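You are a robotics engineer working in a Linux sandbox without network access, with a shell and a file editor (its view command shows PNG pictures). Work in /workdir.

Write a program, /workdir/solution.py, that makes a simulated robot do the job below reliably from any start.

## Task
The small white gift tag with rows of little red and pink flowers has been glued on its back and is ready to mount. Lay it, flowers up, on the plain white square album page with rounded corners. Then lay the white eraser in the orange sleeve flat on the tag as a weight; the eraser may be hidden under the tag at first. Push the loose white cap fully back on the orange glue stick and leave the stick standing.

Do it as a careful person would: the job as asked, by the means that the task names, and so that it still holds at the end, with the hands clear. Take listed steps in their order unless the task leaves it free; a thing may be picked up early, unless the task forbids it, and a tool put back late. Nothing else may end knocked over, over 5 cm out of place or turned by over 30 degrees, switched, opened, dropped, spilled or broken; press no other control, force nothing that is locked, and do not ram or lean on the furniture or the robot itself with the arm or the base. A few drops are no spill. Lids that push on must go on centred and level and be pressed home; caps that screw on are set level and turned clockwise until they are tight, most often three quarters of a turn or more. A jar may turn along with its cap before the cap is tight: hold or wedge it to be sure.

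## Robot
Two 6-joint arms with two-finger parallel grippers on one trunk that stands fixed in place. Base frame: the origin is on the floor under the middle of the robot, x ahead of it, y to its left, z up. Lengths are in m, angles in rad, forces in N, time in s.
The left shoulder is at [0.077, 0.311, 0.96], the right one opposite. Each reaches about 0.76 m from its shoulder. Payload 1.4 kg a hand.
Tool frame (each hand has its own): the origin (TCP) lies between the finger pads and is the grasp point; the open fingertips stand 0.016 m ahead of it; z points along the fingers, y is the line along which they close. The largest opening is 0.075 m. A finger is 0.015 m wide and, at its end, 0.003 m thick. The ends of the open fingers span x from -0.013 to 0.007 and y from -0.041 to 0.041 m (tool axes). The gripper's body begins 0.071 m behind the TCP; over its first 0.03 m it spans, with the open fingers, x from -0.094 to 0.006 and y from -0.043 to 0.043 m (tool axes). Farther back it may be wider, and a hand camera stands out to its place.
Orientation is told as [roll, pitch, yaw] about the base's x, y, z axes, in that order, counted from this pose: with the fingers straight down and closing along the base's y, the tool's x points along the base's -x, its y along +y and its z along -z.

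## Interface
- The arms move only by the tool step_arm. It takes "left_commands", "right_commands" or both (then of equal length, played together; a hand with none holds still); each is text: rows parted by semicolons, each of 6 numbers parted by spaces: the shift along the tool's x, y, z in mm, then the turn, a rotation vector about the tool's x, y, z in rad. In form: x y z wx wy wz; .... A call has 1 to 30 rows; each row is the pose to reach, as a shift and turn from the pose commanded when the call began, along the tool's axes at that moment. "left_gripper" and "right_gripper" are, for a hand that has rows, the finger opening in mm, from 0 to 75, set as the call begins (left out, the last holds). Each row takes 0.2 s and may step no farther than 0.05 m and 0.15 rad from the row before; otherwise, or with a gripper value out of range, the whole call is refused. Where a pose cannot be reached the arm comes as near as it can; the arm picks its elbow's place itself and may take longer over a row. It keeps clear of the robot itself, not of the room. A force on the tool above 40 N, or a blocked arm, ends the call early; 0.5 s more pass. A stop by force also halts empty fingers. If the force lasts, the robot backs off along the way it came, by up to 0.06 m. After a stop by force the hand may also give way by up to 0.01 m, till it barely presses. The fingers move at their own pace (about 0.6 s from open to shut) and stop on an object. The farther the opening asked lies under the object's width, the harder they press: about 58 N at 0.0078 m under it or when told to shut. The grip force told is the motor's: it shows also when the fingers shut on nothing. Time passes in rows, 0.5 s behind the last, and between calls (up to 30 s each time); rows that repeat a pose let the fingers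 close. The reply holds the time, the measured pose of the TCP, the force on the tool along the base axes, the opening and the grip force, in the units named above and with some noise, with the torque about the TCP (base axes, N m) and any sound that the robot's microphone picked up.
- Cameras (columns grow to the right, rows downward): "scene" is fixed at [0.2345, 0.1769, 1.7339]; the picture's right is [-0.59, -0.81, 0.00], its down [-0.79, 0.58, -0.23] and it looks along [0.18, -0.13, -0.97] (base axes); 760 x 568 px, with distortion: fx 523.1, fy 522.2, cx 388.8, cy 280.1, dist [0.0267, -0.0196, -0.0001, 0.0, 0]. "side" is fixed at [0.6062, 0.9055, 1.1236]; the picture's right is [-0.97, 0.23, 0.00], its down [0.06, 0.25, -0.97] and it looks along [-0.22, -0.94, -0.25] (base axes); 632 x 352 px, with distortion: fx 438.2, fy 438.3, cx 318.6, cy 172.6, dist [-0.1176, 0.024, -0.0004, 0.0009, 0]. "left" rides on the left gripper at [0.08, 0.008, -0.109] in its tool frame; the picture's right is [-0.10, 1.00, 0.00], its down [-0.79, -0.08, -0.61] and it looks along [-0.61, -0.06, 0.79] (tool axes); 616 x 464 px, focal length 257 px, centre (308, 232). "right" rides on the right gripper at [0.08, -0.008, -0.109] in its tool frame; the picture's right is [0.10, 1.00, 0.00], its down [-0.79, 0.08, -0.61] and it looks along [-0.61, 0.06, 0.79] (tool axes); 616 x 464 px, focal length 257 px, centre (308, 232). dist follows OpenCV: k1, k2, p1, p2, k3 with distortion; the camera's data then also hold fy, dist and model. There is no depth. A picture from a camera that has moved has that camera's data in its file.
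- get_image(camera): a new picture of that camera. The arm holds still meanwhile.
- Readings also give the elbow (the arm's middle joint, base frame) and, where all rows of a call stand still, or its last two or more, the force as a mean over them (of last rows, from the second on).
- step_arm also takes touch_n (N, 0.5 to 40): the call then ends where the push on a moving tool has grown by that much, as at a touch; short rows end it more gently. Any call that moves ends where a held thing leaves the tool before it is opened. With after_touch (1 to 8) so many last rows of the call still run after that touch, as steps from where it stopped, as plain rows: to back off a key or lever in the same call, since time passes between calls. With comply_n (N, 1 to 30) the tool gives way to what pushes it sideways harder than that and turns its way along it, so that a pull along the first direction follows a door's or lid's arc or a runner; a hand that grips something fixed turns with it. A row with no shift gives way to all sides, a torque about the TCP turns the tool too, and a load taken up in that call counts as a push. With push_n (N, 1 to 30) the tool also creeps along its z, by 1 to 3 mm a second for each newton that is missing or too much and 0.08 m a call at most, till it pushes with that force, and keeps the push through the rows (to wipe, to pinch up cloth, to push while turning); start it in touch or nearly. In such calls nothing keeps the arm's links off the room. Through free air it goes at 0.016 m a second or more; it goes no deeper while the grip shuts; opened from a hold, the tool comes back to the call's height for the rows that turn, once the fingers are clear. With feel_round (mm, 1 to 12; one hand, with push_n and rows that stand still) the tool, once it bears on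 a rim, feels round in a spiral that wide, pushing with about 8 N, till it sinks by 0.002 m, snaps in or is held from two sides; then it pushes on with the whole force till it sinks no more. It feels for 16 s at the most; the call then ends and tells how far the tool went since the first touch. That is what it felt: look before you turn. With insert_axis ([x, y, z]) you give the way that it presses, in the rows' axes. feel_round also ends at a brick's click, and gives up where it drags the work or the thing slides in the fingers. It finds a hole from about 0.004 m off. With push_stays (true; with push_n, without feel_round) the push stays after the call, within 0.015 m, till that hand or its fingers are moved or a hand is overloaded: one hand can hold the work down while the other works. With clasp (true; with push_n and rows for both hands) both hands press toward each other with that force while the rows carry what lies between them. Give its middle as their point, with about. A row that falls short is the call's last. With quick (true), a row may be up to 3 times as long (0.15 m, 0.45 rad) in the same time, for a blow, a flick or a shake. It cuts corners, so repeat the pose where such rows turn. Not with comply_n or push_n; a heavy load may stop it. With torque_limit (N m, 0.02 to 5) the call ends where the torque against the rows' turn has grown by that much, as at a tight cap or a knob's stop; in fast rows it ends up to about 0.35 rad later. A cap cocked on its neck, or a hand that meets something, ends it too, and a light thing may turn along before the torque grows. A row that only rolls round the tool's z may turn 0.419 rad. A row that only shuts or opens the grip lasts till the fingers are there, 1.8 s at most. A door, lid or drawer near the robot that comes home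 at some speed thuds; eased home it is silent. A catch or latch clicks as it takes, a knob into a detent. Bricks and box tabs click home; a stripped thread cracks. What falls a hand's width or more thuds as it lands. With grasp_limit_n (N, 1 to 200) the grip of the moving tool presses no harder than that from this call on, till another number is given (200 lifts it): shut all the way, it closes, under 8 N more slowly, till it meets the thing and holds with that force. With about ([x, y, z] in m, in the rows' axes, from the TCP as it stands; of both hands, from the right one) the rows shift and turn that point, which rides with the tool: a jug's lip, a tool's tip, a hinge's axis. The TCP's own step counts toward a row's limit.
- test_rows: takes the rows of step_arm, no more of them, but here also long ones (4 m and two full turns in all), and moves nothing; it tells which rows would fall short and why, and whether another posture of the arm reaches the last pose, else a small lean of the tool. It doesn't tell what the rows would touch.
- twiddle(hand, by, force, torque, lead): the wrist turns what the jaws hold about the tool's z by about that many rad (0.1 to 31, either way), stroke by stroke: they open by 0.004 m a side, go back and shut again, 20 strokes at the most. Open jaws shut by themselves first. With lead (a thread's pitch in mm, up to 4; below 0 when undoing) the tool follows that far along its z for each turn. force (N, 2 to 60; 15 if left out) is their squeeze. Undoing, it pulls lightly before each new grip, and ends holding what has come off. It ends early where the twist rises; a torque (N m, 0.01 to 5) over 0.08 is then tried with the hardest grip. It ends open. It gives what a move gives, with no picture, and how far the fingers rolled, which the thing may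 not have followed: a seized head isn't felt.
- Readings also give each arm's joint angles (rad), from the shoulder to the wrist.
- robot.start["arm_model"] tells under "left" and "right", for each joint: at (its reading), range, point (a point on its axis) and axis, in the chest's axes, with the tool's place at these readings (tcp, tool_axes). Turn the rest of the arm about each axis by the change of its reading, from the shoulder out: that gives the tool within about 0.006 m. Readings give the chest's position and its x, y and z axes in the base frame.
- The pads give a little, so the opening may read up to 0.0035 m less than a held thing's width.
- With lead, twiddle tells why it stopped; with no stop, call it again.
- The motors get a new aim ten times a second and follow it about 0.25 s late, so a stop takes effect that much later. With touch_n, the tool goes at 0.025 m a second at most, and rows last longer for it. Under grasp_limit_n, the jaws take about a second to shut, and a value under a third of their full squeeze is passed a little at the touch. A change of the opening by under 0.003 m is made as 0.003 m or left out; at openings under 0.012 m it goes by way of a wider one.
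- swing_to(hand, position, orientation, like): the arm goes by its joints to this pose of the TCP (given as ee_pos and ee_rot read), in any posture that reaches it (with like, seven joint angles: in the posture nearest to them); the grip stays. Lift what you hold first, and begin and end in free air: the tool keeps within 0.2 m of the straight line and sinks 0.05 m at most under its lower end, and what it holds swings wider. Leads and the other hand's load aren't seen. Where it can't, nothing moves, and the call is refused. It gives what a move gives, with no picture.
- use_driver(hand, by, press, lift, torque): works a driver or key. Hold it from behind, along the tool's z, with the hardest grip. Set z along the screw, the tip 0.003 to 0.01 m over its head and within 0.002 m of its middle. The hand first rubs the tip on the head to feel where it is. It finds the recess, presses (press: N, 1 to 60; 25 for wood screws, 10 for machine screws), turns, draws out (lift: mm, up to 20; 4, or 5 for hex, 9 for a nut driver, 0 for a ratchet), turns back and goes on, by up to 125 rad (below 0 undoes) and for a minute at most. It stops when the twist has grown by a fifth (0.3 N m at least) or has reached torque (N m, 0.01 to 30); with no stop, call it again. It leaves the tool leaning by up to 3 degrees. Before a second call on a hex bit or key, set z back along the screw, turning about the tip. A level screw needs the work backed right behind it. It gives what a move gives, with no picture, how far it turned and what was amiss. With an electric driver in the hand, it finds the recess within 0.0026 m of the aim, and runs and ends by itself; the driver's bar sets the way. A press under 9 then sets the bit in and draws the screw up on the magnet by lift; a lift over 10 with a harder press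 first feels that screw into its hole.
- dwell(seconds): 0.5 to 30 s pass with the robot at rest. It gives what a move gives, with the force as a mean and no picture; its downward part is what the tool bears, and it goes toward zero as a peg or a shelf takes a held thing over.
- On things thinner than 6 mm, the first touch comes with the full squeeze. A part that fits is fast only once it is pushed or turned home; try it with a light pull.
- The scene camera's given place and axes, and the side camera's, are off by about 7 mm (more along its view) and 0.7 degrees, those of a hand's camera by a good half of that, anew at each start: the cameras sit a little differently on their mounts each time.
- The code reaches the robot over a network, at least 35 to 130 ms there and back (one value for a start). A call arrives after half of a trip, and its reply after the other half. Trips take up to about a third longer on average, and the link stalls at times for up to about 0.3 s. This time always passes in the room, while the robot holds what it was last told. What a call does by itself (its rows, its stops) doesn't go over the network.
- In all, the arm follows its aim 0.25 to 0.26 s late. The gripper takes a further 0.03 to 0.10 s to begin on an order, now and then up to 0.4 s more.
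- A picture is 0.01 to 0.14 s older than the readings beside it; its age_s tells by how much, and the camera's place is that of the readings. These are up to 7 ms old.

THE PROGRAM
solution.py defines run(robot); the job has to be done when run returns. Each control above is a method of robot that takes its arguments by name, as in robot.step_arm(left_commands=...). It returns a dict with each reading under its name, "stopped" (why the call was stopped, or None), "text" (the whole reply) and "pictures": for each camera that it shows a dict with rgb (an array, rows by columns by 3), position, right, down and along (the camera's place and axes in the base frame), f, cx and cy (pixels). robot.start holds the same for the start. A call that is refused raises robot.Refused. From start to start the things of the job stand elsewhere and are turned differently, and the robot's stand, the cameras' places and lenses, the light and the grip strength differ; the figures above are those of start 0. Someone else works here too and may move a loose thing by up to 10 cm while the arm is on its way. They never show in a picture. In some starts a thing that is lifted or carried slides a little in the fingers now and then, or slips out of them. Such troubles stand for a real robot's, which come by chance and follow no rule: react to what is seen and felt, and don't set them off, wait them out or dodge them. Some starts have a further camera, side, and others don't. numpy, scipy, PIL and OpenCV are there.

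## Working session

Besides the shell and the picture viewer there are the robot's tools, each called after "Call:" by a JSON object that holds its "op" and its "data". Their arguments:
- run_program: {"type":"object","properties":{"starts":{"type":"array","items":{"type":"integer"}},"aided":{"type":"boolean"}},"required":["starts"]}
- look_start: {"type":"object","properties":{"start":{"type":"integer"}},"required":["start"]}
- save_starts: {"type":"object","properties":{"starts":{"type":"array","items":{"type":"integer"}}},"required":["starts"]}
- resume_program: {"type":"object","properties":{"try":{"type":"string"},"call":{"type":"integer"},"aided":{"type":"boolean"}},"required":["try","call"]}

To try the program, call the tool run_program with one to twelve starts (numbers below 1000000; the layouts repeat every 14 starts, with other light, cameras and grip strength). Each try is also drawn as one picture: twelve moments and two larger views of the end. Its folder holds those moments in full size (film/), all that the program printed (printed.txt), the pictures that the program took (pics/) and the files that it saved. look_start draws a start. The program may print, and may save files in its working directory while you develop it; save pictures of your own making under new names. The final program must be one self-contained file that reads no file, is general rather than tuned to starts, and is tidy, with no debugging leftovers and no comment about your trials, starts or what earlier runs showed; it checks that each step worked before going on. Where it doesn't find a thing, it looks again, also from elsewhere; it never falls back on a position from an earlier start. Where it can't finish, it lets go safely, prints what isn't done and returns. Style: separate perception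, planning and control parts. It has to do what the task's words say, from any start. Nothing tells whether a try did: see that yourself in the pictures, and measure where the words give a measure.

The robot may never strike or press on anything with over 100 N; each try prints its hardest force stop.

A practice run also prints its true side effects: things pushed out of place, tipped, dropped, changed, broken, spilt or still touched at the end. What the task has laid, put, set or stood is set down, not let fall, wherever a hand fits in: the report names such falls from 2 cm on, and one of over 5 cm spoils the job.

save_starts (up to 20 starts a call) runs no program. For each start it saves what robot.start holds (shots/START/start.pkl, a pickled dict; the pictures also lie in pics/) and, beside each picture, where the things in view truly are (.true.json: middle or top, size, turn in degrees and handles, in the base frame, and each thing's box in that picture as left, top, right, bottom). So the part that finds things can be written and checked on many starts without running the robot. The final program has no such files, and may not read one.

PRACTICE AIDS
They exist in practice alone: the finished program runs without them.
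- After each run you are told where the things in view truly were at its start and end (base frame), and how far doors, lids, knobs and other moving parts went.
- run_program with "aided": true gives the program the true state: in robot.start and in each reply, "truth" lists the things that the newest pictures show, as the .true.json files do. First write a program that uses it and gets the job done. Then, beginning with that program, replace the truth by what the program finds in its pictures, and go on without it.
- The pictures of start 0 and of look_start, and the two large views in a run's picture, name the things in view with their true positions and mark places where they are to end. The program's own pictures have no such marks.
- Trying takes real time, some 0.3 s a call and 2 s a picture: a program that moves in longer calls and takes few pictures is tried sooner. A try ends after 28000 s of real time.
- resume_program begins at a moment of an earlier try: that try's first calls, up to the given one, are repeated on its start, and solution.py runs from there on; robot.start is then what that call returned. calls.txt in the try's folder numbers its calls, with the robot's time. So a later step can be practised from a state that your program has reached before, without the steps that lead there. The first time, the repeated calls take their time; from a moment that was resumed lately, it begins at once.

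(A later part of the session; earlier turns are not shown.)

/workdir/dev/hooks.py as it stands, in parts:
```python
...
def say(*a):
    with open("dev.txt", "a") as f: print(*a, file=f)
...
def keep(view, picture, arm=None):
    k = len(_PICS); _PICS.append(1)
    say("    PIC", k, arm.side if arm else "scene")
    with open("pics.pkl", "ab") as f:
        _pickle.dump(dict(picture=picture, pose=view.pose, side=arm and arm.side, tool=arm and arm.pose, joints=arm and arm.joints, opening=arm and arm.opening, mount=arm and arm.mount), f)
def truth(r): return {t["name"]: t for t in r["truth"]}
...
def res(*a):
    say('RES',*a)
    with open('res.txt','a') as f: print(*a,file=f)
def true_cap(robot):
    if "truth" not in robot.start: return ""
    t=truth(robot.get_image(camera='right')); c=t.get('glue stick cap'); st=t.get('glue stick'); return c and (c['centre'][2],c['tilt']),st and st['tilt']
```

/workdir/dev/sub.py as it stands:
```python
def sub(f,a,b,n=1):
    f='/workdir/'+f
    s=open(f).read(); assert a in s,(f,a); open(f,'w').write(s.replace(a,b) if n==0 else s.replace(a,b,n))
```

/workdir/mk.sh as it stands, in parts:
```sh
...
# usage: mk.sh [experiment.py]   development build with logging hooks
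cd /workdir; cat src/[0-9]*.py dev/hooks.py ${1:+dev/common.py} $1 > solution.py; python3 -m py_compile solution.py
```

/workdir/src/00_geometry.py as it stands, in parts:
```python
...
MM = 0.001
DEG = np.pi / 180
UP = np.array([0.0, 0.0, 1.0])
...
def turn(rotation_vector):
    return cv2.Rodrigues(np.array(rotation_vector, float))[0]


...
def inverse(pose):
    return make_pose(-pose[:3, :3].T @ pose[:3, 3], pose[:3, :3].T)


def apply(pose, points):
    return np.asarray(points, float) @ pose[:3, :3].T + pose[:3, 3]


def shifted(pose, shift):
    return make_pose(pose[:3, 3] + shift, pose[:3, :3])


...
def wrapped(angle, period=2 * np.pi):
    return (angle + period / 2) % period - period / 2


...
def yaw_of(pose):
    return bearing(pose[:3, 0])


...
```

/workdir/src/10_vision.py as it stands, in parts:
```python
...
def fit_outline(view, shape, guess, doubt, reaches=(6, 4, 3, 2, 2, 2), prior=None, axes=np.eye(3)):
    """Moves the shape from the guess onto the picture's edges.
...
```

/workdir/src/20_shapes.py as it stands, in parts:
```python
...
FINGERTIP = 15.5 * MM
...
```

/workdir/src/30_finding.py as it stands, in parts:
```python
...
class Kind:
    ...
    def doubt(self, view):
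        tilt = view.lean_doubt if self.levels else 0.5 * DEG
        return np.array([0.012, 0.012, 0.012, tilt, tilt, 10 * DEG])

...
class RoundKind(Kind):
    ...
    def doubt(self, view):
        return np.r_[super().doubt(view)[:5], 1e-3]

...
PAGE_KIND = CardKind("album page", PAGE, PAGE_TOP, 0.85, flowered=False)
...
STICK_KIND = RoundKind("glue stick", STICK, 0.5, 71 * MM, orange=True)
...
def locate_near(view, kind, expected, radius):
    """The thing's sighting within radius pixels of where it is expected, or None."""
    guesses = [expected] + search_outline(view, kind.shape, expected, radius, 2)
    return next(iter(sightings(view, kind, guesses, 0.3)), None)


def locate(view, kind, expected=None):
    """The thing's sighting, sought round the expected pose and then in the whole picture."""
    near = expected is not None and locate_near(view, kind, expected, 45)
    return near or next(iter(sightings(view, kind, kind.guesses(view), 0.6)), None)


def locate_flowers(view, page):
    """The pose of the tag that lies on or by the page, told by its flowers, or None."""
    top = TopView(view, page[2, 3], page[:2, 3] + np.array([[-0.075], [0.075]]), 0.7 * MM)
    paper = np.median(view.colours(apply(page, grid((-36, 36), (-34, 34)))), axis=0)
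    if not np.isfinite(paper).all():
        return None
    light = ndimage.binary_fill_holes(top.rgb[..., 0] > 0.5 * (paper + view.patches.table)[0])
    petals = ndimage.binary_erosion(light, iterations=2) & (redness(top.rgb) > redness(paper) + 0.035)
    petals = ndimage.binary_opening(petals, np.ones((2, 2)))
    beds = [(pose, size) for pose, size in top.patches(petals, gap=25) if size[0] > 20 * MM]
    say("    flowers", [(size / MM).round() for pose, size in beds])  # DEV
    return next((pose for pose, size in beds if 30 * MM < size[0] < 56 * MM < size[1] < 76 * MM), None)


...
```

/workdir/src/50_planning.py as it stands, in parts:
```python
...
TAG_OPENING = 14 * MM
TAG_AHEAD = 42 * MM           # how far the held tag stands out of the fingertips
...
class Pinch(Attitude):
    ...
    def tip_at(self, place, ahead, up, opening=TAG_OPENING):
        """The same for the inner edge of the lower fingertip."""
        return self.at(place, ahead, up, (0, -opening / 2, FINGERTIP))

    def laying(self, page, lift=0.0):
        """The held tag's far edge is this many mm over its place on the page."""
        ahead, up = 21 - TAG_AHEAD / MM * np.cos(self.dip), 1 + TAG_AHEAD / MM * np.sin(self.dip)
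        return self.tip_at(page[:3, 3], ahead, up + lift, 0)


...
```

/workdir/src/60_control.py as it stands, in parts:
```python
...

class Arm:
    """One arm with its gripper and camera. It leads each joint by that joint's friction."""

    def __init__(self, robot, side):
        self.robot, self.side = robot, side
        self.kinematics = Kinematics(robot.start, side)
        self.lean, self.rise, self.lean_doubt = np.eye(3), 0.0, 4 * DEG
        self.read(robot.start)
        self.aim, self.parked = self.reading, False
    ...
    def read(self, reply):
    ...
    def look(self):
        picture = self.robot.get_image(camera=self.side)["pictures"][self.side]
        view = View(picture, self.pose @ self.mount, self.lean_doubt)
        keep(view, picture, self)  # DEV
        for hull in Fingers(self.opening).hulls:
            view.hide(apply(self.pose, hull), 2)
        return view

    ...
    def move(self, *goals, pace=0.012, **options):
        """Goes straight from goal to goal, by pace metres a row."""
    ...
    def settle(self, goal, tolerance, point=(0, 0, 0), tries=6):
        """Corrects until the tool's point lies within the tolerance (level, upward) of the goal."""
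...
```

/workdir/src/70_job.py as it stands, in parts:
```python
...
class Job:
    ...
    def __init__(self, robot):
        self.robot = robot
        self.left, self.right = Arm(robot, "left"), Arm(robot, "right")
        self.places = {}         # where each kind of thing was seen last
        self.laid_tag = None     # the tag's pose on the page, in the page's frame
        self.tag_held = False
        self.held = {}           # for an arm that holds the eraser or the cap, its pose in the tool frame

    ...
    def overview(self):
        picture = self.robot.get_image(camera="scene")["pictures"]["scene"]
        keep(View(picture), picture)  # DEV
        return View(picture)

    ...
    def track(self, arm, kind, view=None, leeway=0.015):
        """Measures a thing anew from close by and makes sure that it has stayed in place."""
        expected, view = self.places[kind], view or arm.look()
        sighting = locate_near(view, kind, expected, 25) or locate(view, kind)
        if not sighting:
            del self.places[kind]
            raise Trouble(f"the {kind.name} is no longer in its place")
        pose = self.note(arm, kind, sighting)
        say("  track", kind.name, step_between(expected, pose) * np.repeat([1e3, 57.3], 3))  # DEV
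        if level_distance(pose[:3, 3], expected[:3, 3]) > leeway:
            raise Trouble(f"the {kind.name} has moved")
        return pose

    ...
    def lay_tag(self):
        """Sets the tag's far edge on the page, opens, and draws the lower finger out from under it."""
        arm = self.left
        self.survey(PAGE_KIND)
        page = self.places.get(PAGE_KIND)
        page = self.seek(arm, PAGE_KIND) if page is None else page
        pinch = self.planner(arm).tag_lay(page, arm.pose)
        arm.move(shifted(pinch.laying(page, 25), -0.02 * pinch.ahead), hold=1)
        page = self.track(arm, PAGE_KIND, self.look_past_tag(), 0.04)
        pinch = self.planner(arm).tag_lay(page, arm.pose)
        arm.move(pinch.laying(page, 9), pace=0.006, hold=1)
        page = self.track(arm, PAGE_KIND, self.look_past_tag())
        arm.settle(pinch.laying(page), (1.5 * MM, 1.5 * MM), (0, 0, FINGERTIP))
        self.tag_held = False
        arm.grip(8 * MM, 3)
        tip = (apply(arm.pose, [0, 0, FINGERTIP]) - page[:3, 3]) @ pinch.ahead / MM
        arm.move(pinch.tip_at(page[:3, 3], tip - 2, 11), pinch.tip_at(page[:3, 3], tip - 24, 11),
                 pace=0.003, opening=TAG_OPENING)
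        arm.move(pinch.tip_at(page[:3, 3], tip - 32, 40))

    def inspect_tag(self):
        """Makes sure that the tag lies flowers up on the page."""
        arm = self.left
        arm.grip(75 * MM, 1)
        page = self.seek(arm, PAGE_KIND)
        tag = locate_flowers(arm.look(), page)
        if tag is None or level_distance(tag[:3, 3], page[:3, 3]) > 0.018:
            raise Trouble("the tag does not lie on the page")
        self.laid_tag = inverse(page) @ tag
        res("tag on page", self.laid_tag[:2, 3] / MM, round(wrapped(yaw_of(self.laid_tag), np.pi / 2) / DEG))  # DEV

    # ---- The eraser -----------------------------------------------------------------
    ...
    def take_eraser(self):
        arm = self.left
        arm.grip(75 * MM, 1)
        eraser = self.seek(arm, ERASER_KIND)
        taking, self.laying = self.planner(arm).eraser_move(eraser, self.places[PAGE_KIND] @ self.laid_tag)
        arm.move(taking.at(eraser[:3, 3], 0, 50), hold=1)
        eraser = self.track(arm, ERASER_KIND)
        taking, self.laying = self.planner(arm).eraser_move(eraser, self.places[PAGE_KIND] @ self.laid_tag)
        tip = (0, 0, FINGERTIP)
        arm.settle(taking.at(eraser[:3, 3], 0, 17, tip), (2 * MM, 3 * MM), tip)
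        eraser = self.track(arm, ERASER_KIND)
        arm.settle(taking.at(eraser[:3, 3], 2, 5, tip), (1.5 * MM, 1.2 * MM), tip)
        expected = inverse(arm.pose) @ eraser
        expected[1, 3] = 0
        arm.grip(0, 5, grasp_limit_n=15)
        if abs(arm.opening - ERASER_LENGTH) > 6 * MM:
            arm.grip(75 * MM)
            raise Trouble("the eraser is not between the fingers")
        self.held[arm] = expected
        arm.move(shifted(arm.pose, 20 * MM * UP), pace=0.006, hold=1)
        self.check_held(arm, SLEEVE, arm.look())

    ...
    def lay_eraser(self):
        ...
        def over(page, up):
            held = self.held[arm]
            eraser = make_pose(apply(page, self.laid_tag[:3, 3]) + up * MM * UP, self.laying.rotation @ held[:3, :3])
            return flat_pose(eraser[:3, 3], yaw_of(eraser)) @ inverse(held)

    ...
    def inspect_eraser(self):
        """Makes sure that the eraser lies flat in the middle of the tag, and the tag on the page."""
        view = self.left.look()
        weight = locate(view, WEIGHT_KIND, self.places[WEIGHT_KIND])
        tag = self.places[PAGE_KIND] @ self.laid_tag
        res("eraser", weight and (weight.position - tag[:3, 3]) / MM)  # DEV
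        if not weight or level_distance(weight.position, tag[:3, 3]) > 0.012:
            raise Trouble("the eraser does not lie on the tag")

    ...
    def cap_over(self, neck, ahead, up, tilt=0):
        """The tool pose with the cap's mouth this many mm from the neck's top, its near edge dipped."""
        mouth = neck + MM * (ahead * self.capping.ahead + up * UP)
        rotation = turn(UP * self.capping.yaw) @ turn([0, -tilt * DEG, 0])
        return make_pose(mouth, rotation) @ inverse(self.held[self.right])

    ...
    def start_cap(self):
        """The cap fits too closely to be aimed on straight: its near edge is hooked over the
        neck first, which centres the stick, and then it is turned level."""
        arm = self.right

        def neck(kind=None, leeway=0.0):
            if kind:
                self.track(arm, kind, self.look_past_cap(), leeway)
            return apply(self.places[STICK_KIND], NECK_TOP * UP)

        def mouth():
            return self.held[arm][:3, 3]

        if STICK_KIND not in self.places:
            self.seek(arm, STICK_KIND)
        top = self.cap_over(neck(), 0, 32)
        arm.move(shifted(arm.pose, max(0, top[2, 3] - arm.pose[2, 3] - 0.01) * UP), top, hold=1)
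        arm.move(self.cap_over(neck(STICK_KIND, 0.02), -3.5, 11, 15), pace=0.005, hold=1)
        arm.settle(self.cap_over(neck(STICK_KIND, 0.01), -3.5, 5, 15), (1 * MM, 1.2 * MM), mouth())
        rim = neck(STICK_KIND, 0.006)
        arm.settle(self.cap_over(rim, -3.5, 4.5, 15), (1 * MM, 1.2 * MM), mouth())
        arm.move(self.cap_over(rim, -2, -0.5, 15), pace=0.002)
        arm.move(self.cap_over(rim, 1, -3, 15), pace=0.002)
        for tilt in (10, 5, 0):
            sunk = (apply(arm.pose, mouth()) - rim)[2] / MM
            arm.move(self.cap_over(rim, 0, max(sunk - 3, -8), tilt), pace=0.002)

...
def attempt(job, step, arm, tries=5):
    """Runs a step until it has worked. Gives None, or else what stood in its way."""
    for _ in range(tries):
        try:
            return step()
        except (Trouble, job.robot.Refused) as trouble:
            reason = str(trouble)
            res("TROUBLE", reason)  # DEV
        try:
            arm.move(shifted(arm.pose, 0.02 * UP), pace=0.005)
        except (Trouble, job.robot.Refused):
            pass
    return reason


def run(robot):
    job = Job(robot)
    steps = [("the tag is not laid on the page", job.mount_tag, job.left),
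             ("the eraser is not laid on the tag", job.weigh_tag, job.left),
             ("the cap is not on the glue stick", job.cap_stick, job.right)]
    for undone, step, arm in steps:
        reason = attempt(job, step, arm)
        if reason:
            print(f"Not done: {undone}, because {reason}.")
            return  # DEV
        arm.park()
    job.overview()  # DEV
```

```bash
cd /workdir && grep -E "PIC|fits|track|RES|plan|held|flowers|neck" runs/028_start0/dev.txt | cut -c1-160 | sed -n 14,125p
```

```text
    fits floral tag [(0.94, 0.82, 1), (0.94, 0.82, 1), (0.71, 0.82, 1)]
  track floral tag [1.12 2.18 0.   0.   0.   0.24]
    PIC 4 left
    PIC 5 scene
    fits album page [(0.99, 1.0, 1), (0.71, 1.0, 1), (0.38, 1.0, 1)]
  plan lay the tag score 0.86 [(366, 31)]
    PIC 6 left
    fits album page [(0.98, 0.73, 1), (0.61, 0.69, 1), (0.51, 0.63, 1)]
  track album page [-15.08  -2.74   0.    -0.     0.     2.07]
  plan lay the tag score 0.85 [(368, 31)]
    PIC 7 left
    fits album page [(0.98, 0.49, 1), (0.98, 0.47, 1), (0.97, 0.47, 1)]
  track album page [ 1.42  1.64  0.    0.   -0.    0.37]
    PIC 8 left
    fits album page [(0.99, 1.0, 1), (0.99, 1.0, 1), (0.99, 1.0, 1)]
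    PIC 9 left
    flowers [array([45., 64.])]
RES tag on page [-4.2  10.95] -8
    PIC 10 left
    fits eraser [(0.61, 1.0, 1), (0.61, 1.0, 1), (0.61, 1.0, 1)]
  plan move the eraser score 1.00 [(2, 62), (0, 62)]
    PIC 11 left
    fits eraser [(0.1, 0.91, 0), (0.09, 0.93, 0), (0.01, 1.0, 0)]
    fits eraser [(0.64, 0.8, 1), (0.56, 1.0, 0), (0.2, 1.0, 0)]
  track eraser [ 83.18 -35.07   0.     0.89   0.64 -12.79]
RES TROUBLE the eraser has moved
    PIC 12 left
    fits eraser [(0.59, 1.0, 1), (0.59, 1.0, 1), (0.3, 1.0, 1)]
  plan move the eraser score 1.00 [(-10, 62), (0, 62)]
    PIC 13 left
    fits eraser [(0.58, 1.0, 1), (0.58, 1.0, 1), (0.58, 1.0, 1)]
  track eraser [-0.98 -1.31  0.    0.9  -0.02  0.31]
  plan move the eraser score 1.00 [(-10, 62), (0, 62)]
    PIC 14 left
    fits eraser [(0.56, 1.0, 1), (0.56, 1.0, 1), (0.56, 1.0, 1)]
  track eraser [ 0.17  0.    0.    0.83 -0.3   0.3 ]
    PIC 15 left
    held [0.94, 0.94, 0.94] [ 1.17  0.67  0.93 -0.27 -1.75 -0.36]
    PIC 16 left
    held [0.94, 0.94, 0.94] [-0.16  0.03 -0.01 -0.23  2.16 -0.22]
    fits album page [(0.96, 0.6, 1), (0.96, 0.6, 1), (0.96, 0.6, 1)]
  track album page [ 0.2  -1.99  0.   -0.   -0.    0.27]
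    PIC 17 left
    held [0.94, 0.94, 0.94] [ 0.71 -0.02 -0.23  0.17  1.41  0.16]
    fits album page [(0.98, 0.76, 1), (0.98, 0.76, 1), (0.92, 0.72, 1)]
  track album page [ 0.25 -0.26  0.   -0.    0.   -0.02]
    PIC 18 left
    fits eraser [(0.68, 1.0, 1), (0.68, 1.0, 1), (0.68, 1.0, 1)]
RES eraser [ 1.18  1.77 -2.91]
    PIC 19 scene
    fits glue stick [(0.66, 1.0, 1), (0.66, 1.0, 1), (0.43, 1.0, 0)]
    fits cap [(0.91, 1.0, 1), (0.91, 1.0, 1), (0.64, 1.0, 1)]
    PIC 20 right
    fits glue stick [(0.72, 1.0, 1), (0.39, 1.0, 1), (0.1, 1.0, 1)]
    PIC 21 right
    fits cap [(0.93, 1.0, 1), (0.93, 1.0, 1), (0.93, 1.0, 1)]
  plan move the cap score 0.93 [(19, 62), (23, 62)]
    PIC 22 right
    fits cap [(0.94, 1.0, 1), (0.94, 1.0, 1), (0.54, 1.0, 1)]
  track cap [-1.32  2.75  0.    0.24 -0.25  0.  ]
    PIC 23 right
    fits cap [(0.85, 1.0, 1), (0.85, 1.0, 1), (0.4, 1.0, 1)]
  track cap [ 0.25  0.41  0.   -0.   -0.12  0.  ]
    PIC 24 right
    held [0.93, 0.93, 0.43] [-0.6  -0.08 -1.12  0.08 -1.47 -0.04]
    PIC 25 right
    held [0.68, 0.44, 0.18] [-0.1   0.01  0.62  0.17  0.47 -0.09]
    fits glue stick [(0.74, 1.0, 1), (0.74, 1.0, 1), (0.73, 1.0, 1)]
  track glue stick [-0.74  0.46  0.    0.    0.    0.  ]
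    PIC 26 right
    held [0.93, 0.93, 0.39] [ 0.2  -0.03 -0.47 -0.   -0.08  0.01]
    fits glue stick [(0.68, 0.83, 1), (0.65, 0.82, 1), (0.52, 0.86, 1)]
  track glue stick [ 6.07 -0.14  0.   -0.    0.   -0.  ]
    PIC 27 right
    held [0.65, 0.41, 0.65] [-0.19  0.02  0.3   0.31  1.15 -0.17]
    fits glue stick [(0.72, 0.76, 1), (0.72, 0.76, 1), (0.72, 0.76, 1)]
  track glue stick [-6.66 -3.25  0.    0.   -0.   -0.  ]
RES TROUBLE the glue stick has moved
    PIC 28 right
    held [0.59, 0.45, 0.26] [ 0.62 -0.17 -2.21 -0.12 -3.02  0.05]
    fits glue stick [(0.73, 1.0, 1), (0.73, 1.0, 1), (0.55, 1.0, 1)]
  track glue stick [ 2.03  0.93  0.   -0.    0.    0.  ]
    PIC 29 right
    held [0.87, 0.87, 0.34] [-0.64  0.16  2.1   0.    0.89 -0.  ]
    fits glue stick [(0.61, 0.88, 1), (0.61, 0.88, 1), (0.52, 0.76, 1)]
  track glue stick [-1.62  0.18  0.    0.   -0.    0.  ]
    PIC 30 right
    held [0.77, 0.77, 0.41] [ 0.12 -0.01 -0.02 -0.02  1.01  0.01]
    fits glue stick [(0.67, 0.74, 1), (0.66, 0.74, 1), (0.58, 0.74, 1)]
  track glue stick [ 0.13 -0.57  0.   -0.   -0.   -0.  ]
    PIC 31 right
    neck [0.71, 0.71, 0.71, 0.71, 0.56, 0.54]
RES   depth 3.2 tilt [2.66 0.1  0.  ]  ((0.85, 0), 2)
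    PIC 32 right
    neck [0.41, 0.69, 0.69, 0.69, 0.69, 0.69]
RES   depth 8.5 tilt [-0.59  0.27  0.  ]  ((0.844, 1), 0)
    PIC 33 right
    neck [0.41, 0.41, 0.7, 0.7, 0.7, 0.7]
RES   depth 10.2 tilt [1.03 0.2  0.  ]  ((0.842, 1), 1)
    PIC 34 right
    neck [0.42, 0.42, 0.67, 0.68, 0.68, 0.67]
RES   depth 10.2 tilt [1.1  0.25 0.  ]  ((0.842, 1), 1)
    PIC 35 right
    neck [0.34, 0.36, 0.72, 0.72, 0.72, 0.72]
RES   depth 11.8 tilt [0.97 0.06 0.  ] snap ((0.841, 1), 1)
    PIC 36 right
    neck [0.36, 0.38, 0.36, 0.74, 0.74, 0.74]
RES   depth 11.9 tilt [ 0.67 -0.01  0.  ]  ((0.841, 1), 1)
    PIC 37 right
    fits capped glue stick [(0.71, 1.0, 1), (0.71, 1.0, 1), (0.7, 1.0, 1)]
  track capped glue stick [ 2.3   0.92  2.6  -0.    0.    0.  ]
    PIC 38 scene
```

```bash
cd /workdir && cp -r src src_v1 && python3 - <<'E'
import sys; sys.path.insert(0,'dev')
from sub import sub
# weak fits in place
sub('src/30_finding.py','''def locate_flowers(''','''def confirm(view, kind, expected):
    """The sighting of a thing that is still where it was, though shaded or half hidden, or None."""
    fit = fit_outline(view, kind.shape, expected, kind.doubt(view))
    say("    confirm %.2f" % fit.quality, fit.visible, (fit.position - expected[:3, 3]) / MM)  # DEV
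    in_place = np.linalg.norm(fit.position - expected[:3, 3]) < 8 * MM
    return fit if in_place and fit.quality > 0.65 * kind.quality and fit.visible > 0.3 else None


def locate_flowers(''')
sub('src/70_job.py','''locate_near(view, kind, expected, 25) or locate(view, kind)
''','''locate_near(view, kind, expected, 25) or locate(view, kind) or confirm(view, kind, expected)
''')
# tag offset in base axes
sub('src/70_job.py','''        self.laid_tag = None     # the tag's pose on the page, in the page's frame''','''        self.laid_tag = None     # the tag's pose on the page, from the page's middle''')
sub('src/70_job.py','''        self.laid_tag = inverse(page) @ tag
        res("tag on page", self.laid_tag[:2, 3] / MM, round(wrapped(yaw_of(self.laid_tag), np.pi / 2) / DEG))  # DEV
''','''        self.laid_tag = shifted(tag, -page[:3, 3])
        res("tag on page", self.laid_tag[:2, 3] / MM, round(wrapped(yaw_of(tag) - yaw_of(page), np.pi / 2) / DEG), true_offset(self.robot, "floral tag", "album page"))  # DEV

    def tag_on(self, page):
        return shifted(self.laid_tag, page[:3, 3])
''')
sub('src/70_job.py','self.places[PAGE_KIND] @ self.laid_tag','self.tag_on(self.places[PAGE_KIND])',0)
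sub('src/70_job.py','apply(page, self.laid_tag[:3, 3]) + up','self.tag_on(page)[:3, 3] + up')
# release arc
sub('src/50_planning.py','''        ahead, up = 21 - TAG_AHEAD / MM * np.cos(self.dip), 1 + TAG_AHEAD / MM * np.sin(self.dip)
        return self.tip_at(page[:3, 3], ahead, up + lift, 0)
''','''        return shifted(self.lowering(page, self.dip, 0), lift * MM * UP)

    def lowering(self, page, slope, opening):
        """The tag slopes by this angle from the fingertip down to its far edge, which is in place."""
        ahead, up = 25 - TAG_AHEAD / MM * np.cos(slope), 1 + TAG_AHEAD / MM * np.sin(slope)
        return self.tip_at(page[:3, 3], ahead, up, opening)
''')
sub('src/70_job.py','''        tip = (apply(arm.pose, [0, 0, FINGERTIP]) - page[:3, 3]) @ pinch.ahead / MM
        arm.move(pinch.tip_at(page[:3, 3], tip - 2, 11), pinch.tip_at(page[:3, 3], tip - 24, 11),
                 pace=0.003, opening=TAG_OPENING)
        arm.move(pinch.tip_at(page[:3, 3], tip - 32, 40))
''','''        arm.move(pinch.lowering(page, 14 * DEG, TAG_OPENING), pinch.tip_at(page[:3, 3], -38, 11),
                 pace=0.003, opening=TAG_OPENING)
        arm.move(pinch.tip_at(page[:3, 3], -46, 40))
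''')
# closed loop over the neck
sub('src/70_job.py','''        arm.move(self.cap_over(neck(STICK_KIND, 0.02), -3.5, 11, 15), pace=0.005, hold=1)
        arm.settle(self.cap_over(neck(STICK_KIND, 0.01), -3.5, 5, 15), (1 * MM, 1.2 * MM), mouth())
        rim = neck(STICK_KIND, 0.006)
        arm.settle(self.cap_over(rim, -3.5, 4.5, 15), (1 * MM, 1.2 * MM), mouth())
''','''        arm.move(self.cap_over(neck(STICK_KIND, 0.025), -3.5, 11, 15), pace=0.005, hold=1)
        for _ in range(6):
            rim = neck(STICK_KIND, 0.015)
            goal = self.cap_over(rim, -3.5, 4.5, 15)
            miss = apply(goal, mouth()) - apply(arm.pose, mouth())
            res("  over neck", miss @ turn(self.capping.yaw * UP) / MM)  # DEV
            if np.hypot(*miss[:2]) < 1.3 * MM and abs(miss[2]) < 2 * MM:
                break
            arm.settle(goal, (1 * MM, 1.2 * MM), mouth())
''')
sub('src/70_job.py','''        res("eraser", weight and (weight.position - tag[:3, 3]) / MM)  # DEV''','''        res("eraser", weight and (weight.position - tag[:3, 3]) / MM, true_offset(self.robot, "eraser", "floral tag"))  # DEV''')
sub('src/70_job.py','''            res("TROUBLE", reason)  # DEV''','''            res("TROUBLE", reason, true_all(job.robot))  # DEV''')
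sub('src/70_job.py','''    job.overview()  # DEV''','''    job.overview()  # DEV
    res("END", true_all(robot))  # DEV''')
sub('src/70_job.py','''            return  # DEV
''','''            res("GAVE UP")  # DEV
            return  # DEV
''')
s=open('dev/hooks.py').read()
s=s.replace('''def true_cap(robot):''','''_TRUTH = {}
def note_truth(reply):
    global _LAST
    _LAST = {t["name"]: t for t in reply.get("truth", [])}; _TRUTH.update(_LAST)
def true_offset(robot, a, b):
    if a not in _TRUTH or b not in _TRUTH: return ""
    return "true", (np.array(_TRUTH[a]["centre"]) - _TRUTH[b]["centre"]) / MM, _TRUTH[a]["yaw"], _TRUTH[b]["yaw"]
def true_all(robot):
    return " ".join("%s%s%s/%s" % (n.split()[-1], (np.array(_TRUTH[n]["centre"]) / MM).round().astype(int).tolist(), round(_TRUTH[n]["yaw"]), _TRUTH[n].get("tilt")) for n in ("floral tag", "album page", "eraser", "glue stick", "glue stick cap") if n in _TRUTH).replace(", ", ",")
def true_cap(robot):''')
s=s.replace('''    t=truth(robot.get_image(camera='right')); c=''','''    t=_LAST; c=''')
s=s.replace("dict(picture=picture,","dict(truth={n: t for n, t in _LAST.items() if n in ('floral tag', 'album page', 'eraser', 'glue stick', 'glue stick cap')}, picture=picture,")
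open('dev/hooks.py','w').write(s)
sub('src/60_control.py','''        picture = self.robot.get_image(camera=self.side)["pictures"][self.side]
''','''        picture = snap(self.robot, self.side)
''')
sub('src/60_control.py','''class Arm:''','''def snap(robot, camera):
    reply = robot.get_image(camera=camera)
    note_truth(reply)  # DEV
    return reply["pictures"][camera]


class Arm:''')
sub('src/70_job.py','''self.robot.get_image(camera="scene")["pictures"]["scene"]''','snap(self.robot, "scene")')
E
./mk.sh; cat > dev/rs.sh <<'E'
#!/bin/bash
# results of a run
cd /workdir; for d in $(ls -d runs/$1_start* | sort -t t -k3 -n); do echo "== $d"; grep -vE "${2:-^  }" $d/res.txt | sed 's/array//g' | cut -c1-230; grep -h Traceback -A12 $d/printed.txt | tail -4; done
E
chmod +x dev/rs.sh
```

```text
(no output)
```

Call:
{"op": "run_program", "data": {"starts": [1,2,3,4,5,6], "aided": true}}

```text
start 1: the program ran to its end; ended at 170 s after 135 calls; force stops 0; side effects: glue stick/cap is still touched; picture: runs/029_start1/film.png
truly, at the start (base frame, m): floral tag middle [0.499, 0.26, 0.772], turned -90.0 degrees; album page middle [0.464, -0.014, 0.76], turned -2.0 degrees; eraser middle [0.5, 0.26, 0.766], turned -90.0 degrees; glue stick middle [0.477, -0.237, 0.803], turned -41.0 degrees; glue stick cap middle [0.44, -0.15, 0.777], turned -90.0 degrees; glue core middle [0.477, -0.237, 0.823], slid to -0.0 (shut 0.0, open 0.012); glue stick knob middle [0.477, -0.237, 0.764], turned to -0.0 degrees (shut 0.0, open 720.0)
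truly, at the end (base frame, m): floral tag middle [0.467, -0.011, 0.761], turned -94.0 degrees; album page middle [0.465, -0.013, 0.76], turned -2.0 degrees; eraser middle [0.465, -0.014, 0.767], turned -92.0 degrees; glue stick middle [0.477, -0.237, 0.803], turned -42.0 degrees; glue stick cap middle [0.49, -0.233, 0.875], turned -97.0 degrees; glue core middle [0.477, -0.237, 0.823], slid to 0.0 (shut 0.0, open 0.012); glue stick knob middle [0.477, -0.237, 0.764], turned to 0.1 degrees (shut 0.0, open 720.0); offcut card middle [0.779, -0.171, 0.76], turned 19.0 degrees; rubber stamp middle [0.7, -0.46, 0.792], turned -80.0 degrees; pear card middle [0.775, -0.118, 0.776], turned 23.0 degrees; ruler middle [0.816, -0.221, 0.762], turned -33.0 degrees; bone folder middle [0.786, -0.061, 0.765], turned -174.0 degrees; punch pliers middle [0.863, -0.147, 0.775], turned 22.0 degrees; pliers handle middle [0.866, -0.191, 0.774], turned to -0.0 degrees (shut 0.0, open 8.0); luggage tag middle [0.869, -0.171, 0.763], turned -179.0 degrees; luggage tag middle [0.875, -0.127, 0.763], turned 178.0 degrees
truly, parts that move: glue core slides from 0 (shut) to 12 (open) mm: -0 at the start, -0 to -0 on the way, 0 at the end; glue stick knob turns from 0 (shut) to 720 (open) degrees: -0 at the start, -0 to 0.1 on the way, 0.1 at the end; clip jaw turns from 0 (shut) to 32 (open) degrees: 2 at the start, 2 to 2 on the way, 2 at the end; tag end turns from 0 (shut) to 80 (open) degrees: 0 at the start, 0 to 0 on the way, 0 at the end; tin lid turns from 0 (shut) to 115 (open) degrees: -0 at the start, -0 to -0 on the way, -0 at the end; booklet cover turns from 0 (shut) to 178 (open) degrees: -0 at the start, -0 to -0 on the way, -0 at the end; tag end turns from 0 (shut) to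 80 (open) degrees: -0 at the start, -0 to -0 on the way, -0 at the end; pliers handle turns from 0 (shut) to 8 (open) degrees: -0 at the start, -0 to -0 on the way, -0 at the end
Not done: the cap is not on the glue stick, because the right hand does not get to its place.

start 2: the program ran to its end; ended at 190 s after 193 calls; force stops 0; side effects: glue stick/cap is still touched; picture: runs/029_start2/film.png
truly, at the start (base frame, m): floral tag middle [0.499, 0.26, 0.772], turned -90.0 degrees; album page middle [0.594, 0.105, 0.76], turned 44.0 degrees; eraser middle [0.5, 0.26, 0.766], turned -90.0 degrees; glue stick middle [0.596, -0.162, 0.803], turned -56.0 degrees; glue stick cap middle [0.44, -0.15, 0.777], turned -90.0 degrees; glue core middle [0.596, -0.162, 0.823], slid to -0.0 (shut 0.0, open 0.012); glue stick knob middle [0.596, -0.162, 0.764], turned to -0.0 degrees (shut 0.0, open 720.0)
truly, at the end (base frame, m): floral tag middle [0.596, 0.106, 0.761], turned -134.0 degrees; album page middle [0.596, 0.104, 0.76], turned 45.0 degrees; eraser middle [0.588, 0.107, 0.767], turned -133.0 degrees; glue stick middle [0.596, -0.162, 0.803], turned -56.0 degrees; glue stick cap middle [0.609, -0.158, 0.872], turned -97.0 degrees; glue core middle [0.596, -0.162, 0.823], slid to 0.0 (shut 0.0, open 0.012); glue stick knob middle [0.596, -0.162, 0.764], turned to 0.2 degrees (shut 0.0, open 720.0); pear card middle [0.775, -0.118, 0.776], turned 23.0 degrees; offcut card middle [0.779, -0.171, 0.76], turned 19.0 degrees; bone folder middle [0.786, -0.061, 0.765], turned -174.0 degrees; ruler middle [0.816, -0.221, 0.762], turned -33.0 degrees; punch pliers middle [0.863, -0.147, 0.775], turned 22.0 degrees; pliers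 handle middle [0.866, -0.191, 0.774], turned to -0.0 degrees (shut 0.0, open 8.0); luggage tag middle [0.869, -0.171, 0.763], turned -179.0 degrees; luggage tag middle [0.875, -0.127, 0.763], turned 178.0 degrees; luggage tag middle [0.886, -0.134, 0.764], turned 159.0 degrees
truly, parts that move: glue core slides from 0 (shut) to 12 (open) mm: -0 at the start, -0 to -0 on the way, 0 at the end; glue stick knob turns from 0 (shut) to 720 (open) degrees: -0 at the start, -0 to 0.2 on the way, 0.2 at the end; clip jaw turns from 0 (shut) to 32 (open) degrees: 2 at the start, 2 to 2 on the way, 2 at the end; tin lid turns from 0 (shut) to 115 (open) degrees: -0 at the start, -0 to -0 on the way, -0 at the end; tag end turns from 0 (shut) to 80 (open) degrees: 0 at the start, 0 to 0 on the way, 0 at the end; booklet cover turns from 0 (shut) to 178 (open) degrees: -0 at the start, -0 to -0 on the way, -0 at the end; tag end turns from 0 (shut) to 80 (open) degrees: -0 at the start, -0 to -0 on the way, -0 at the end; tag end turns from 0 (shut) to 80 (open) degrees: 0 at the start, 0 to 0 on the way, 0 at the end
Not done: the cap is not on the glue stick, because the cap has not gone over the neck.

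start 3: the program ran to its end; ended at 196 s after 176 calls; force stops 0; side effects: glue stick tipped; glue stick was pushed out of place; glue stick/cap is still touched; picture: runs/029_start3/film.png
truly, at the start (base frame, m): floral tag middle [0.499, 0.26, 0.772], turned -90.0 degrees; album page middle [0.531, 0.076, 0.76], turned 136.0 degrees; eraser middle [0.5, 0.26, 0.766], turned -90.0 degrees; glue stick middle [0.544, -0.124, 0.803], turned -104.0 degrees; glue stick cap middle [0.44, -0.15, 0.777], turned -90.0 degrees; glue core middle [0.544, -0.124, 0.823], slid to -0.0 (shut 0.0, open 0.012); glue stick knob middle [0.544, -0.124, 0.764], turned to -0.0 degrees (shut 0.0, open 720.0)
truly, at the end (base frame, m): floral tag middle [0.532, 0.069, 0.761], turned -135.0 degrees; album page middle [0.532, 0.075, 0.76], turned 135.0 degrees; eraser middle [0.531, 0.07, 0.767], turned -134.0 degrees; glue stick middle [0.496, -0.129, 0.773], turned -82.0 degrees; glue stick cap middle [0.441, 0.082, 0.869], turned -63.0 degrees; glue stick knob middle [0.533, -0.123, 0.773], turned to 0.0 degrees (shut 0.0, open 720.0); sewing clip middle [0.767, 0.152, 0.765], turned 4.0 degrees; clip jaw middle [0.769, 0.152, 0.768], turned to 2.0 degrees (shut 0.0, open 32.0); glue bottle middle [0.801, 0.114, 0.782], turned 146.0 degrees; bone folder middle [0.786, -0.061, 0.765], turned -174.0 degrees; booklet cover middle [0.814, 0.142, 0.764], turned to -0.0 degrees (shut 0.0, open 178.0); booklet middle [0.814, 0.143, 0.763], turned -78.0 degrees; pear card middle [0.775, -0.118, 0.776], turned 23.0 degrees; floral-backed gift tag middle [0.83, 0.166, 0.765], turned -177.0 degrees; tag end middle [0.83, 0.191, 0.766], turned to -0.0 degrees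 (shut 0.0, open 80.0); cutting mat middle [0.85, 0.1, 0.761], turned -90.0 degrees
truly, parts that move: glue core slides from 0 (shut) to 12 (open) mm: -0 at the start, -0 to -0 on the way, 0 at the end; glue stick knob turns from 0 (shut) to 720 (open) degrees: -0 at the start, -0 to -0 on the way, 0 at the end; clip jaw turns from 0 (shut) to 32 (open) degrees: 2 at the start, 2 to 2 on the way, 2 at the end; tag end turns from 0 (shut) to 80 (open) degrees: 0 at the start, 0 to 0 on the way, 0 at the end; tin lid turns from 0 (shut) to 115 (open) degrees: -0 at the start, -0 to -0 on the way, -0 at the end; booklet cover turns from 0 (shut) to 178 (open) degrees: -0 at the start, -0 to -0 on the way, -0 at the end; tag end turns from 0 (shut) to 80 (open) degrees: 0 at the start, 0 to 0 on the way, 0 at the end; tag end turns from 0 (shut) to 80 (open) degrees: -0 at the start, -0 to -0 on the way, -0 at the end
Not done: the cap is not on the glue stick, because the glue stick is not to be seen.

start 4: the program ran to its end; ended at 153 s after 150 calls; force stops 0; side effects: none; picture: runs/029_start4/film.png
truly, at the start (base frame, m): floral tag middle [0.499, 0.21, 0.772], turned -90.0 degrees; album page middle [0.586, -0.077, 0.76], turned -80.0 degrees; eraser middle [0.5, 0.21, 0.766], turned -90.0 degrees; glue stick middle [0.453, -0.326, 0.803], turned -100.0 degrees; glue core middle [0.453, -0.326, 0.823], slid to -0.0 (shut 0.0, open 0.012); glue stick cap middle [0.44, -0.2, 0.777], turned -90.0 degrees; glue stick knob middle [0.453, -0.326, 0.764], turned to -0.0 degrees (shut 0.0, open 720.0); plain gift tag middle [0.683, 0.415, 0.76], turned 121.0 degrees
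truly, at the end (base frame, m): floral tag middle [0.588, -0.077, 0.761], turned -93.0 degrees; album page middle [0.587, -0.078, 0.76], turned -80.0 degrees; eraser middle [0.5, 0.21, 0.766], turned -90.0 degrees; glue stick middle [0.453, -0.326, 0.803], turned -100.0 degrees; glue stick cap middle [0.44, -0.2, 0.777], turned -90.0 degrees; glue core middle [0.453, -0.326, 0.823], slid to -0.0 (shut 0.0, open 0.012); glue stick knob middle [0.453, -0.326, 0.764], turned to -0.0 degrees (shut 0.0, open 720.0); pear card middle [0.775, -0.168, 0.776], turned 23.0 degrees; bone folder middle [0.786, -0.111, 0.765], turned -174.0 degrees; glue bottle middle [0.801, 0.064, 0.782], turned 146.0 degrees; sewing clip middle [0.767, 0.102, 0.765], turned 4.0 degrees; clip jaw middle [0.769, 0.102, 0.768], turned to 2.0 degrees (shut 0.0, open 32.0); booklet cover middle [0.814, 0.092, 0.764], turned to -0.0 degrees (shut 0.0, open 178.0); booklet middle [0.814, 0.093, 0.763], turned -78.0 degrees; ruler middle [0.816, -0.271, 0.762], turned -33.0 degrees; punch pliers middle [0.863, -0.197, 0.775], turned 22.0 degrees
truly, parts that move: glue core slides from 0 (shut) to 12 (open) mm: -0 at the start, -0 to -0 on the way, -0 at the end; glue stick knob turns from 0 (shut) to 720 (open) degrees: -0 at the start, -0 to -0 on the way, -0 at the end; clip jaw turns from 0 (shut) to 32 (open) degrees: 2 at the start, 2 to 2 on the way, 2 at the end; tin lid turns from 0 (shut) to 115 (open) degrees: -0 at the start, -0 to -0 on the way, -0 at the end; tag end turns from 0 (shut) to 80 (open) degrees: 0 at the start, 0 to 0 on the way, 0 at the end; booklet cover turns from 0 (shut) to 178 (open) degrees: -0 at the start, -0 to -0 on the way, -0 at the end; tag end turns from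 0 (shut) to 80 (open) degrees: -0 at the start, -0 to -0 on the way, -0 at the end; tag end turns from 0 (shut) to 80 (open) degrees: 0 at the start, 0 to 0 on the way, -0 at the end
Not done: the tag is not laid on the page, because the floral tag is not to be seen.

start 5: the program ran to its end; ended at 141 s after 113 calls; force stops 0; side effects: glue stick/cap is still touched; picture: runs/029_start5/film.png
truly, at the start (base frame, m): floral tag middle [0.499, 0.21, 0.772], turned -90.0 degrees; album page middle [0.452, 0.008, 0.76], turned 45.0 degrees; eraser middle [0.5, 0.21, 0.766], turned -90.0 degrees; glue stick middle [0.591, -0.196, 0.803], turned 0.0 degrees; glue stick cap middle [0.44, -0.2, 0.777], turned -90.0 degrees; glue core middle [0.591, -0.196, 0.823], slid to -0.0 (shut 0.0, open 0.012); glue stick knob middle [0.591, -0.196, 0.764], turned to -0.0 degrees (shut 0.0, open 720.0)
truly, at the end (base frame, m): floral tag middle [0.451, 0.008, 0.761], turned -136.0 degrees; album page middle [0.453, 0.007, 0.76], turned 45.0 degrees; eraser middle [0.447, 0.008, 0.767], turned -134.0 degrees; glue stick middle [0.591, -0.196, 0.803], turned 0.0 degrees; glue stick cap middle [0.598, -0.193, 0.873], turned -95.0 degrees; glue core middle [0.591, -0.196, 0.823], slid to 0.0 (shut 0.0, open 0.012); glue stick knob middle [0.591, -0.196, 0.764], turned to 0.0 degrees (shut 0.0, open 720.0); pear card middle [0.775, -0.168, 0.776], turned 23.0 degrees; offcut card middle [0.779, -0.221, 0.76], turned 19.0 degrees; bone folder middle [0.786, -0.111, 0.765], turned -174.0 degrees; ruler middle [0.816, -0.271, 0.762], turned -33.0 degrees; punch pliers middle [0.863, -0.197, 0.775], turned 22.0 degrees; pliers handle middle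 [0.866, -0.241, 0.774], turned to -0.0 degrees (shut 0.0, open 8.0); luggage tag middle [0.869, -0.221, 0.763], turned -179.0 degrees; luggage tag middle [0.875, -0.177, 0.763], turned 178.0 degrees; luggage tag middle [0.886, -0.184, 0.764], turned 159.0 degrees
truly, parts that move: glue core slides from 0 (shut) to 12 (open) mm: -0 at the start, -0 to -0 on the way, 0 at the end; glue stick knob turns from 0 (shut) to 720 (open) degrees: -0 at the start, -0 to -0 on the way, 0 at the end; clip jaw turns from 0 (shut) to 32 (open) degrees: 2 at the start, 2 to 2 on the way, 2 at the end; tag end turns from 0 (shut) to 80 (open) degrees: 0 at the start, 0 to 0 on the way, 0 at the end; tin lid turns from 0 (shut) to 115 (open) degrees: -0 at the start, -0 to -0 on the way, -0 at the end; booklet cover turns from 0 (shut) to 178 (open) degrees: -0 at the start, -0 to -0 on the way, -0 at the end; tag end turns from 0 (shut) to 80 (open) degrees: -0 at the start, -0 to -0 on the way, -0 at the end; tag end turns from 0 (shut) to 80 (open) degrees: 0 at the start, 0 to 0 on the way, 0 at the end
Not done: the cap is not on the glue stick, because the right hand does not get to its place.

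start 6: the program ran to its end; ended at 173 s after 156 calls; force stops 0; side effects: none; picture: runs/029_start6/film.png
truly, at the start (base frame, m): floral tag middle [0.499, 0.26, 0.772], turned -90.0 degrees; album page middle [0.531, -0.038, 0.76], turned 34.0 degrees; eraser middle [0.5, 0.26, 0.766], turned -90.0 degrees; glue stick middle [0.603, -0.134, 0.803], turned 88.0 degrees; glue stick cap middle [0.44, -0.15, 0.777], turned -90.0 degrees; glue core middle [0.603, -0.134, 0.823], slid to -0.0 (shut 0.0, open 0.012); glue stick knob middle [0.603, -0.134, 0.764], turned to -0.0 degrees (shut 0.0, open 720.0)
truly, at the end (base frame, m): floral tag middle [0.535, -0.041, 0.761], turned -146.0 degrees; album page middle [0.534, -0.04, 0.76], turned 34.0 degrees; eraser middle [0.529, -0.04, 0.767], turned -143.0 degrees; glue stick middle [0.602, -0.135, 0.803], turned 88.0 degrees
truly, parts that move: glue core slides from 0 (shut) to 12 (open) mm: -0 at the start, -0 to -0 on the way, -0 at the end; glue stick knob turns from 0 (shut) to 720 (open) degrees: -0 at the start, -0 to -0 on the way, -0 at the end; clip jaw turns from 0 (shut) to 32 (open) degrees: 2 at the start, 2 to 2 on the way, 2 at the end; tag end turns from 0 (shut) to 80 (open) degrees: 0 at the start, 0 to 0 on the way, 0 at the end; tin lid turns from 0 (shut) to 115 (open) degrees: -0 at the start, -0 to -0 on the way, -0 at the end; booklet cover turns from 0 (shut) to 178 (open) degrees: -0 at the start, -0 to -0 on the way, -0 at the end; tag end turns from 0 (shut) to 80 (open) degrees: -0 at the start, -0 to -0 on the way, -0 at the end; tag end turns from 0 (shut) to 80 (open) degrees: 0 at the start, 0 to 0 on the way, 0 at the end
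```

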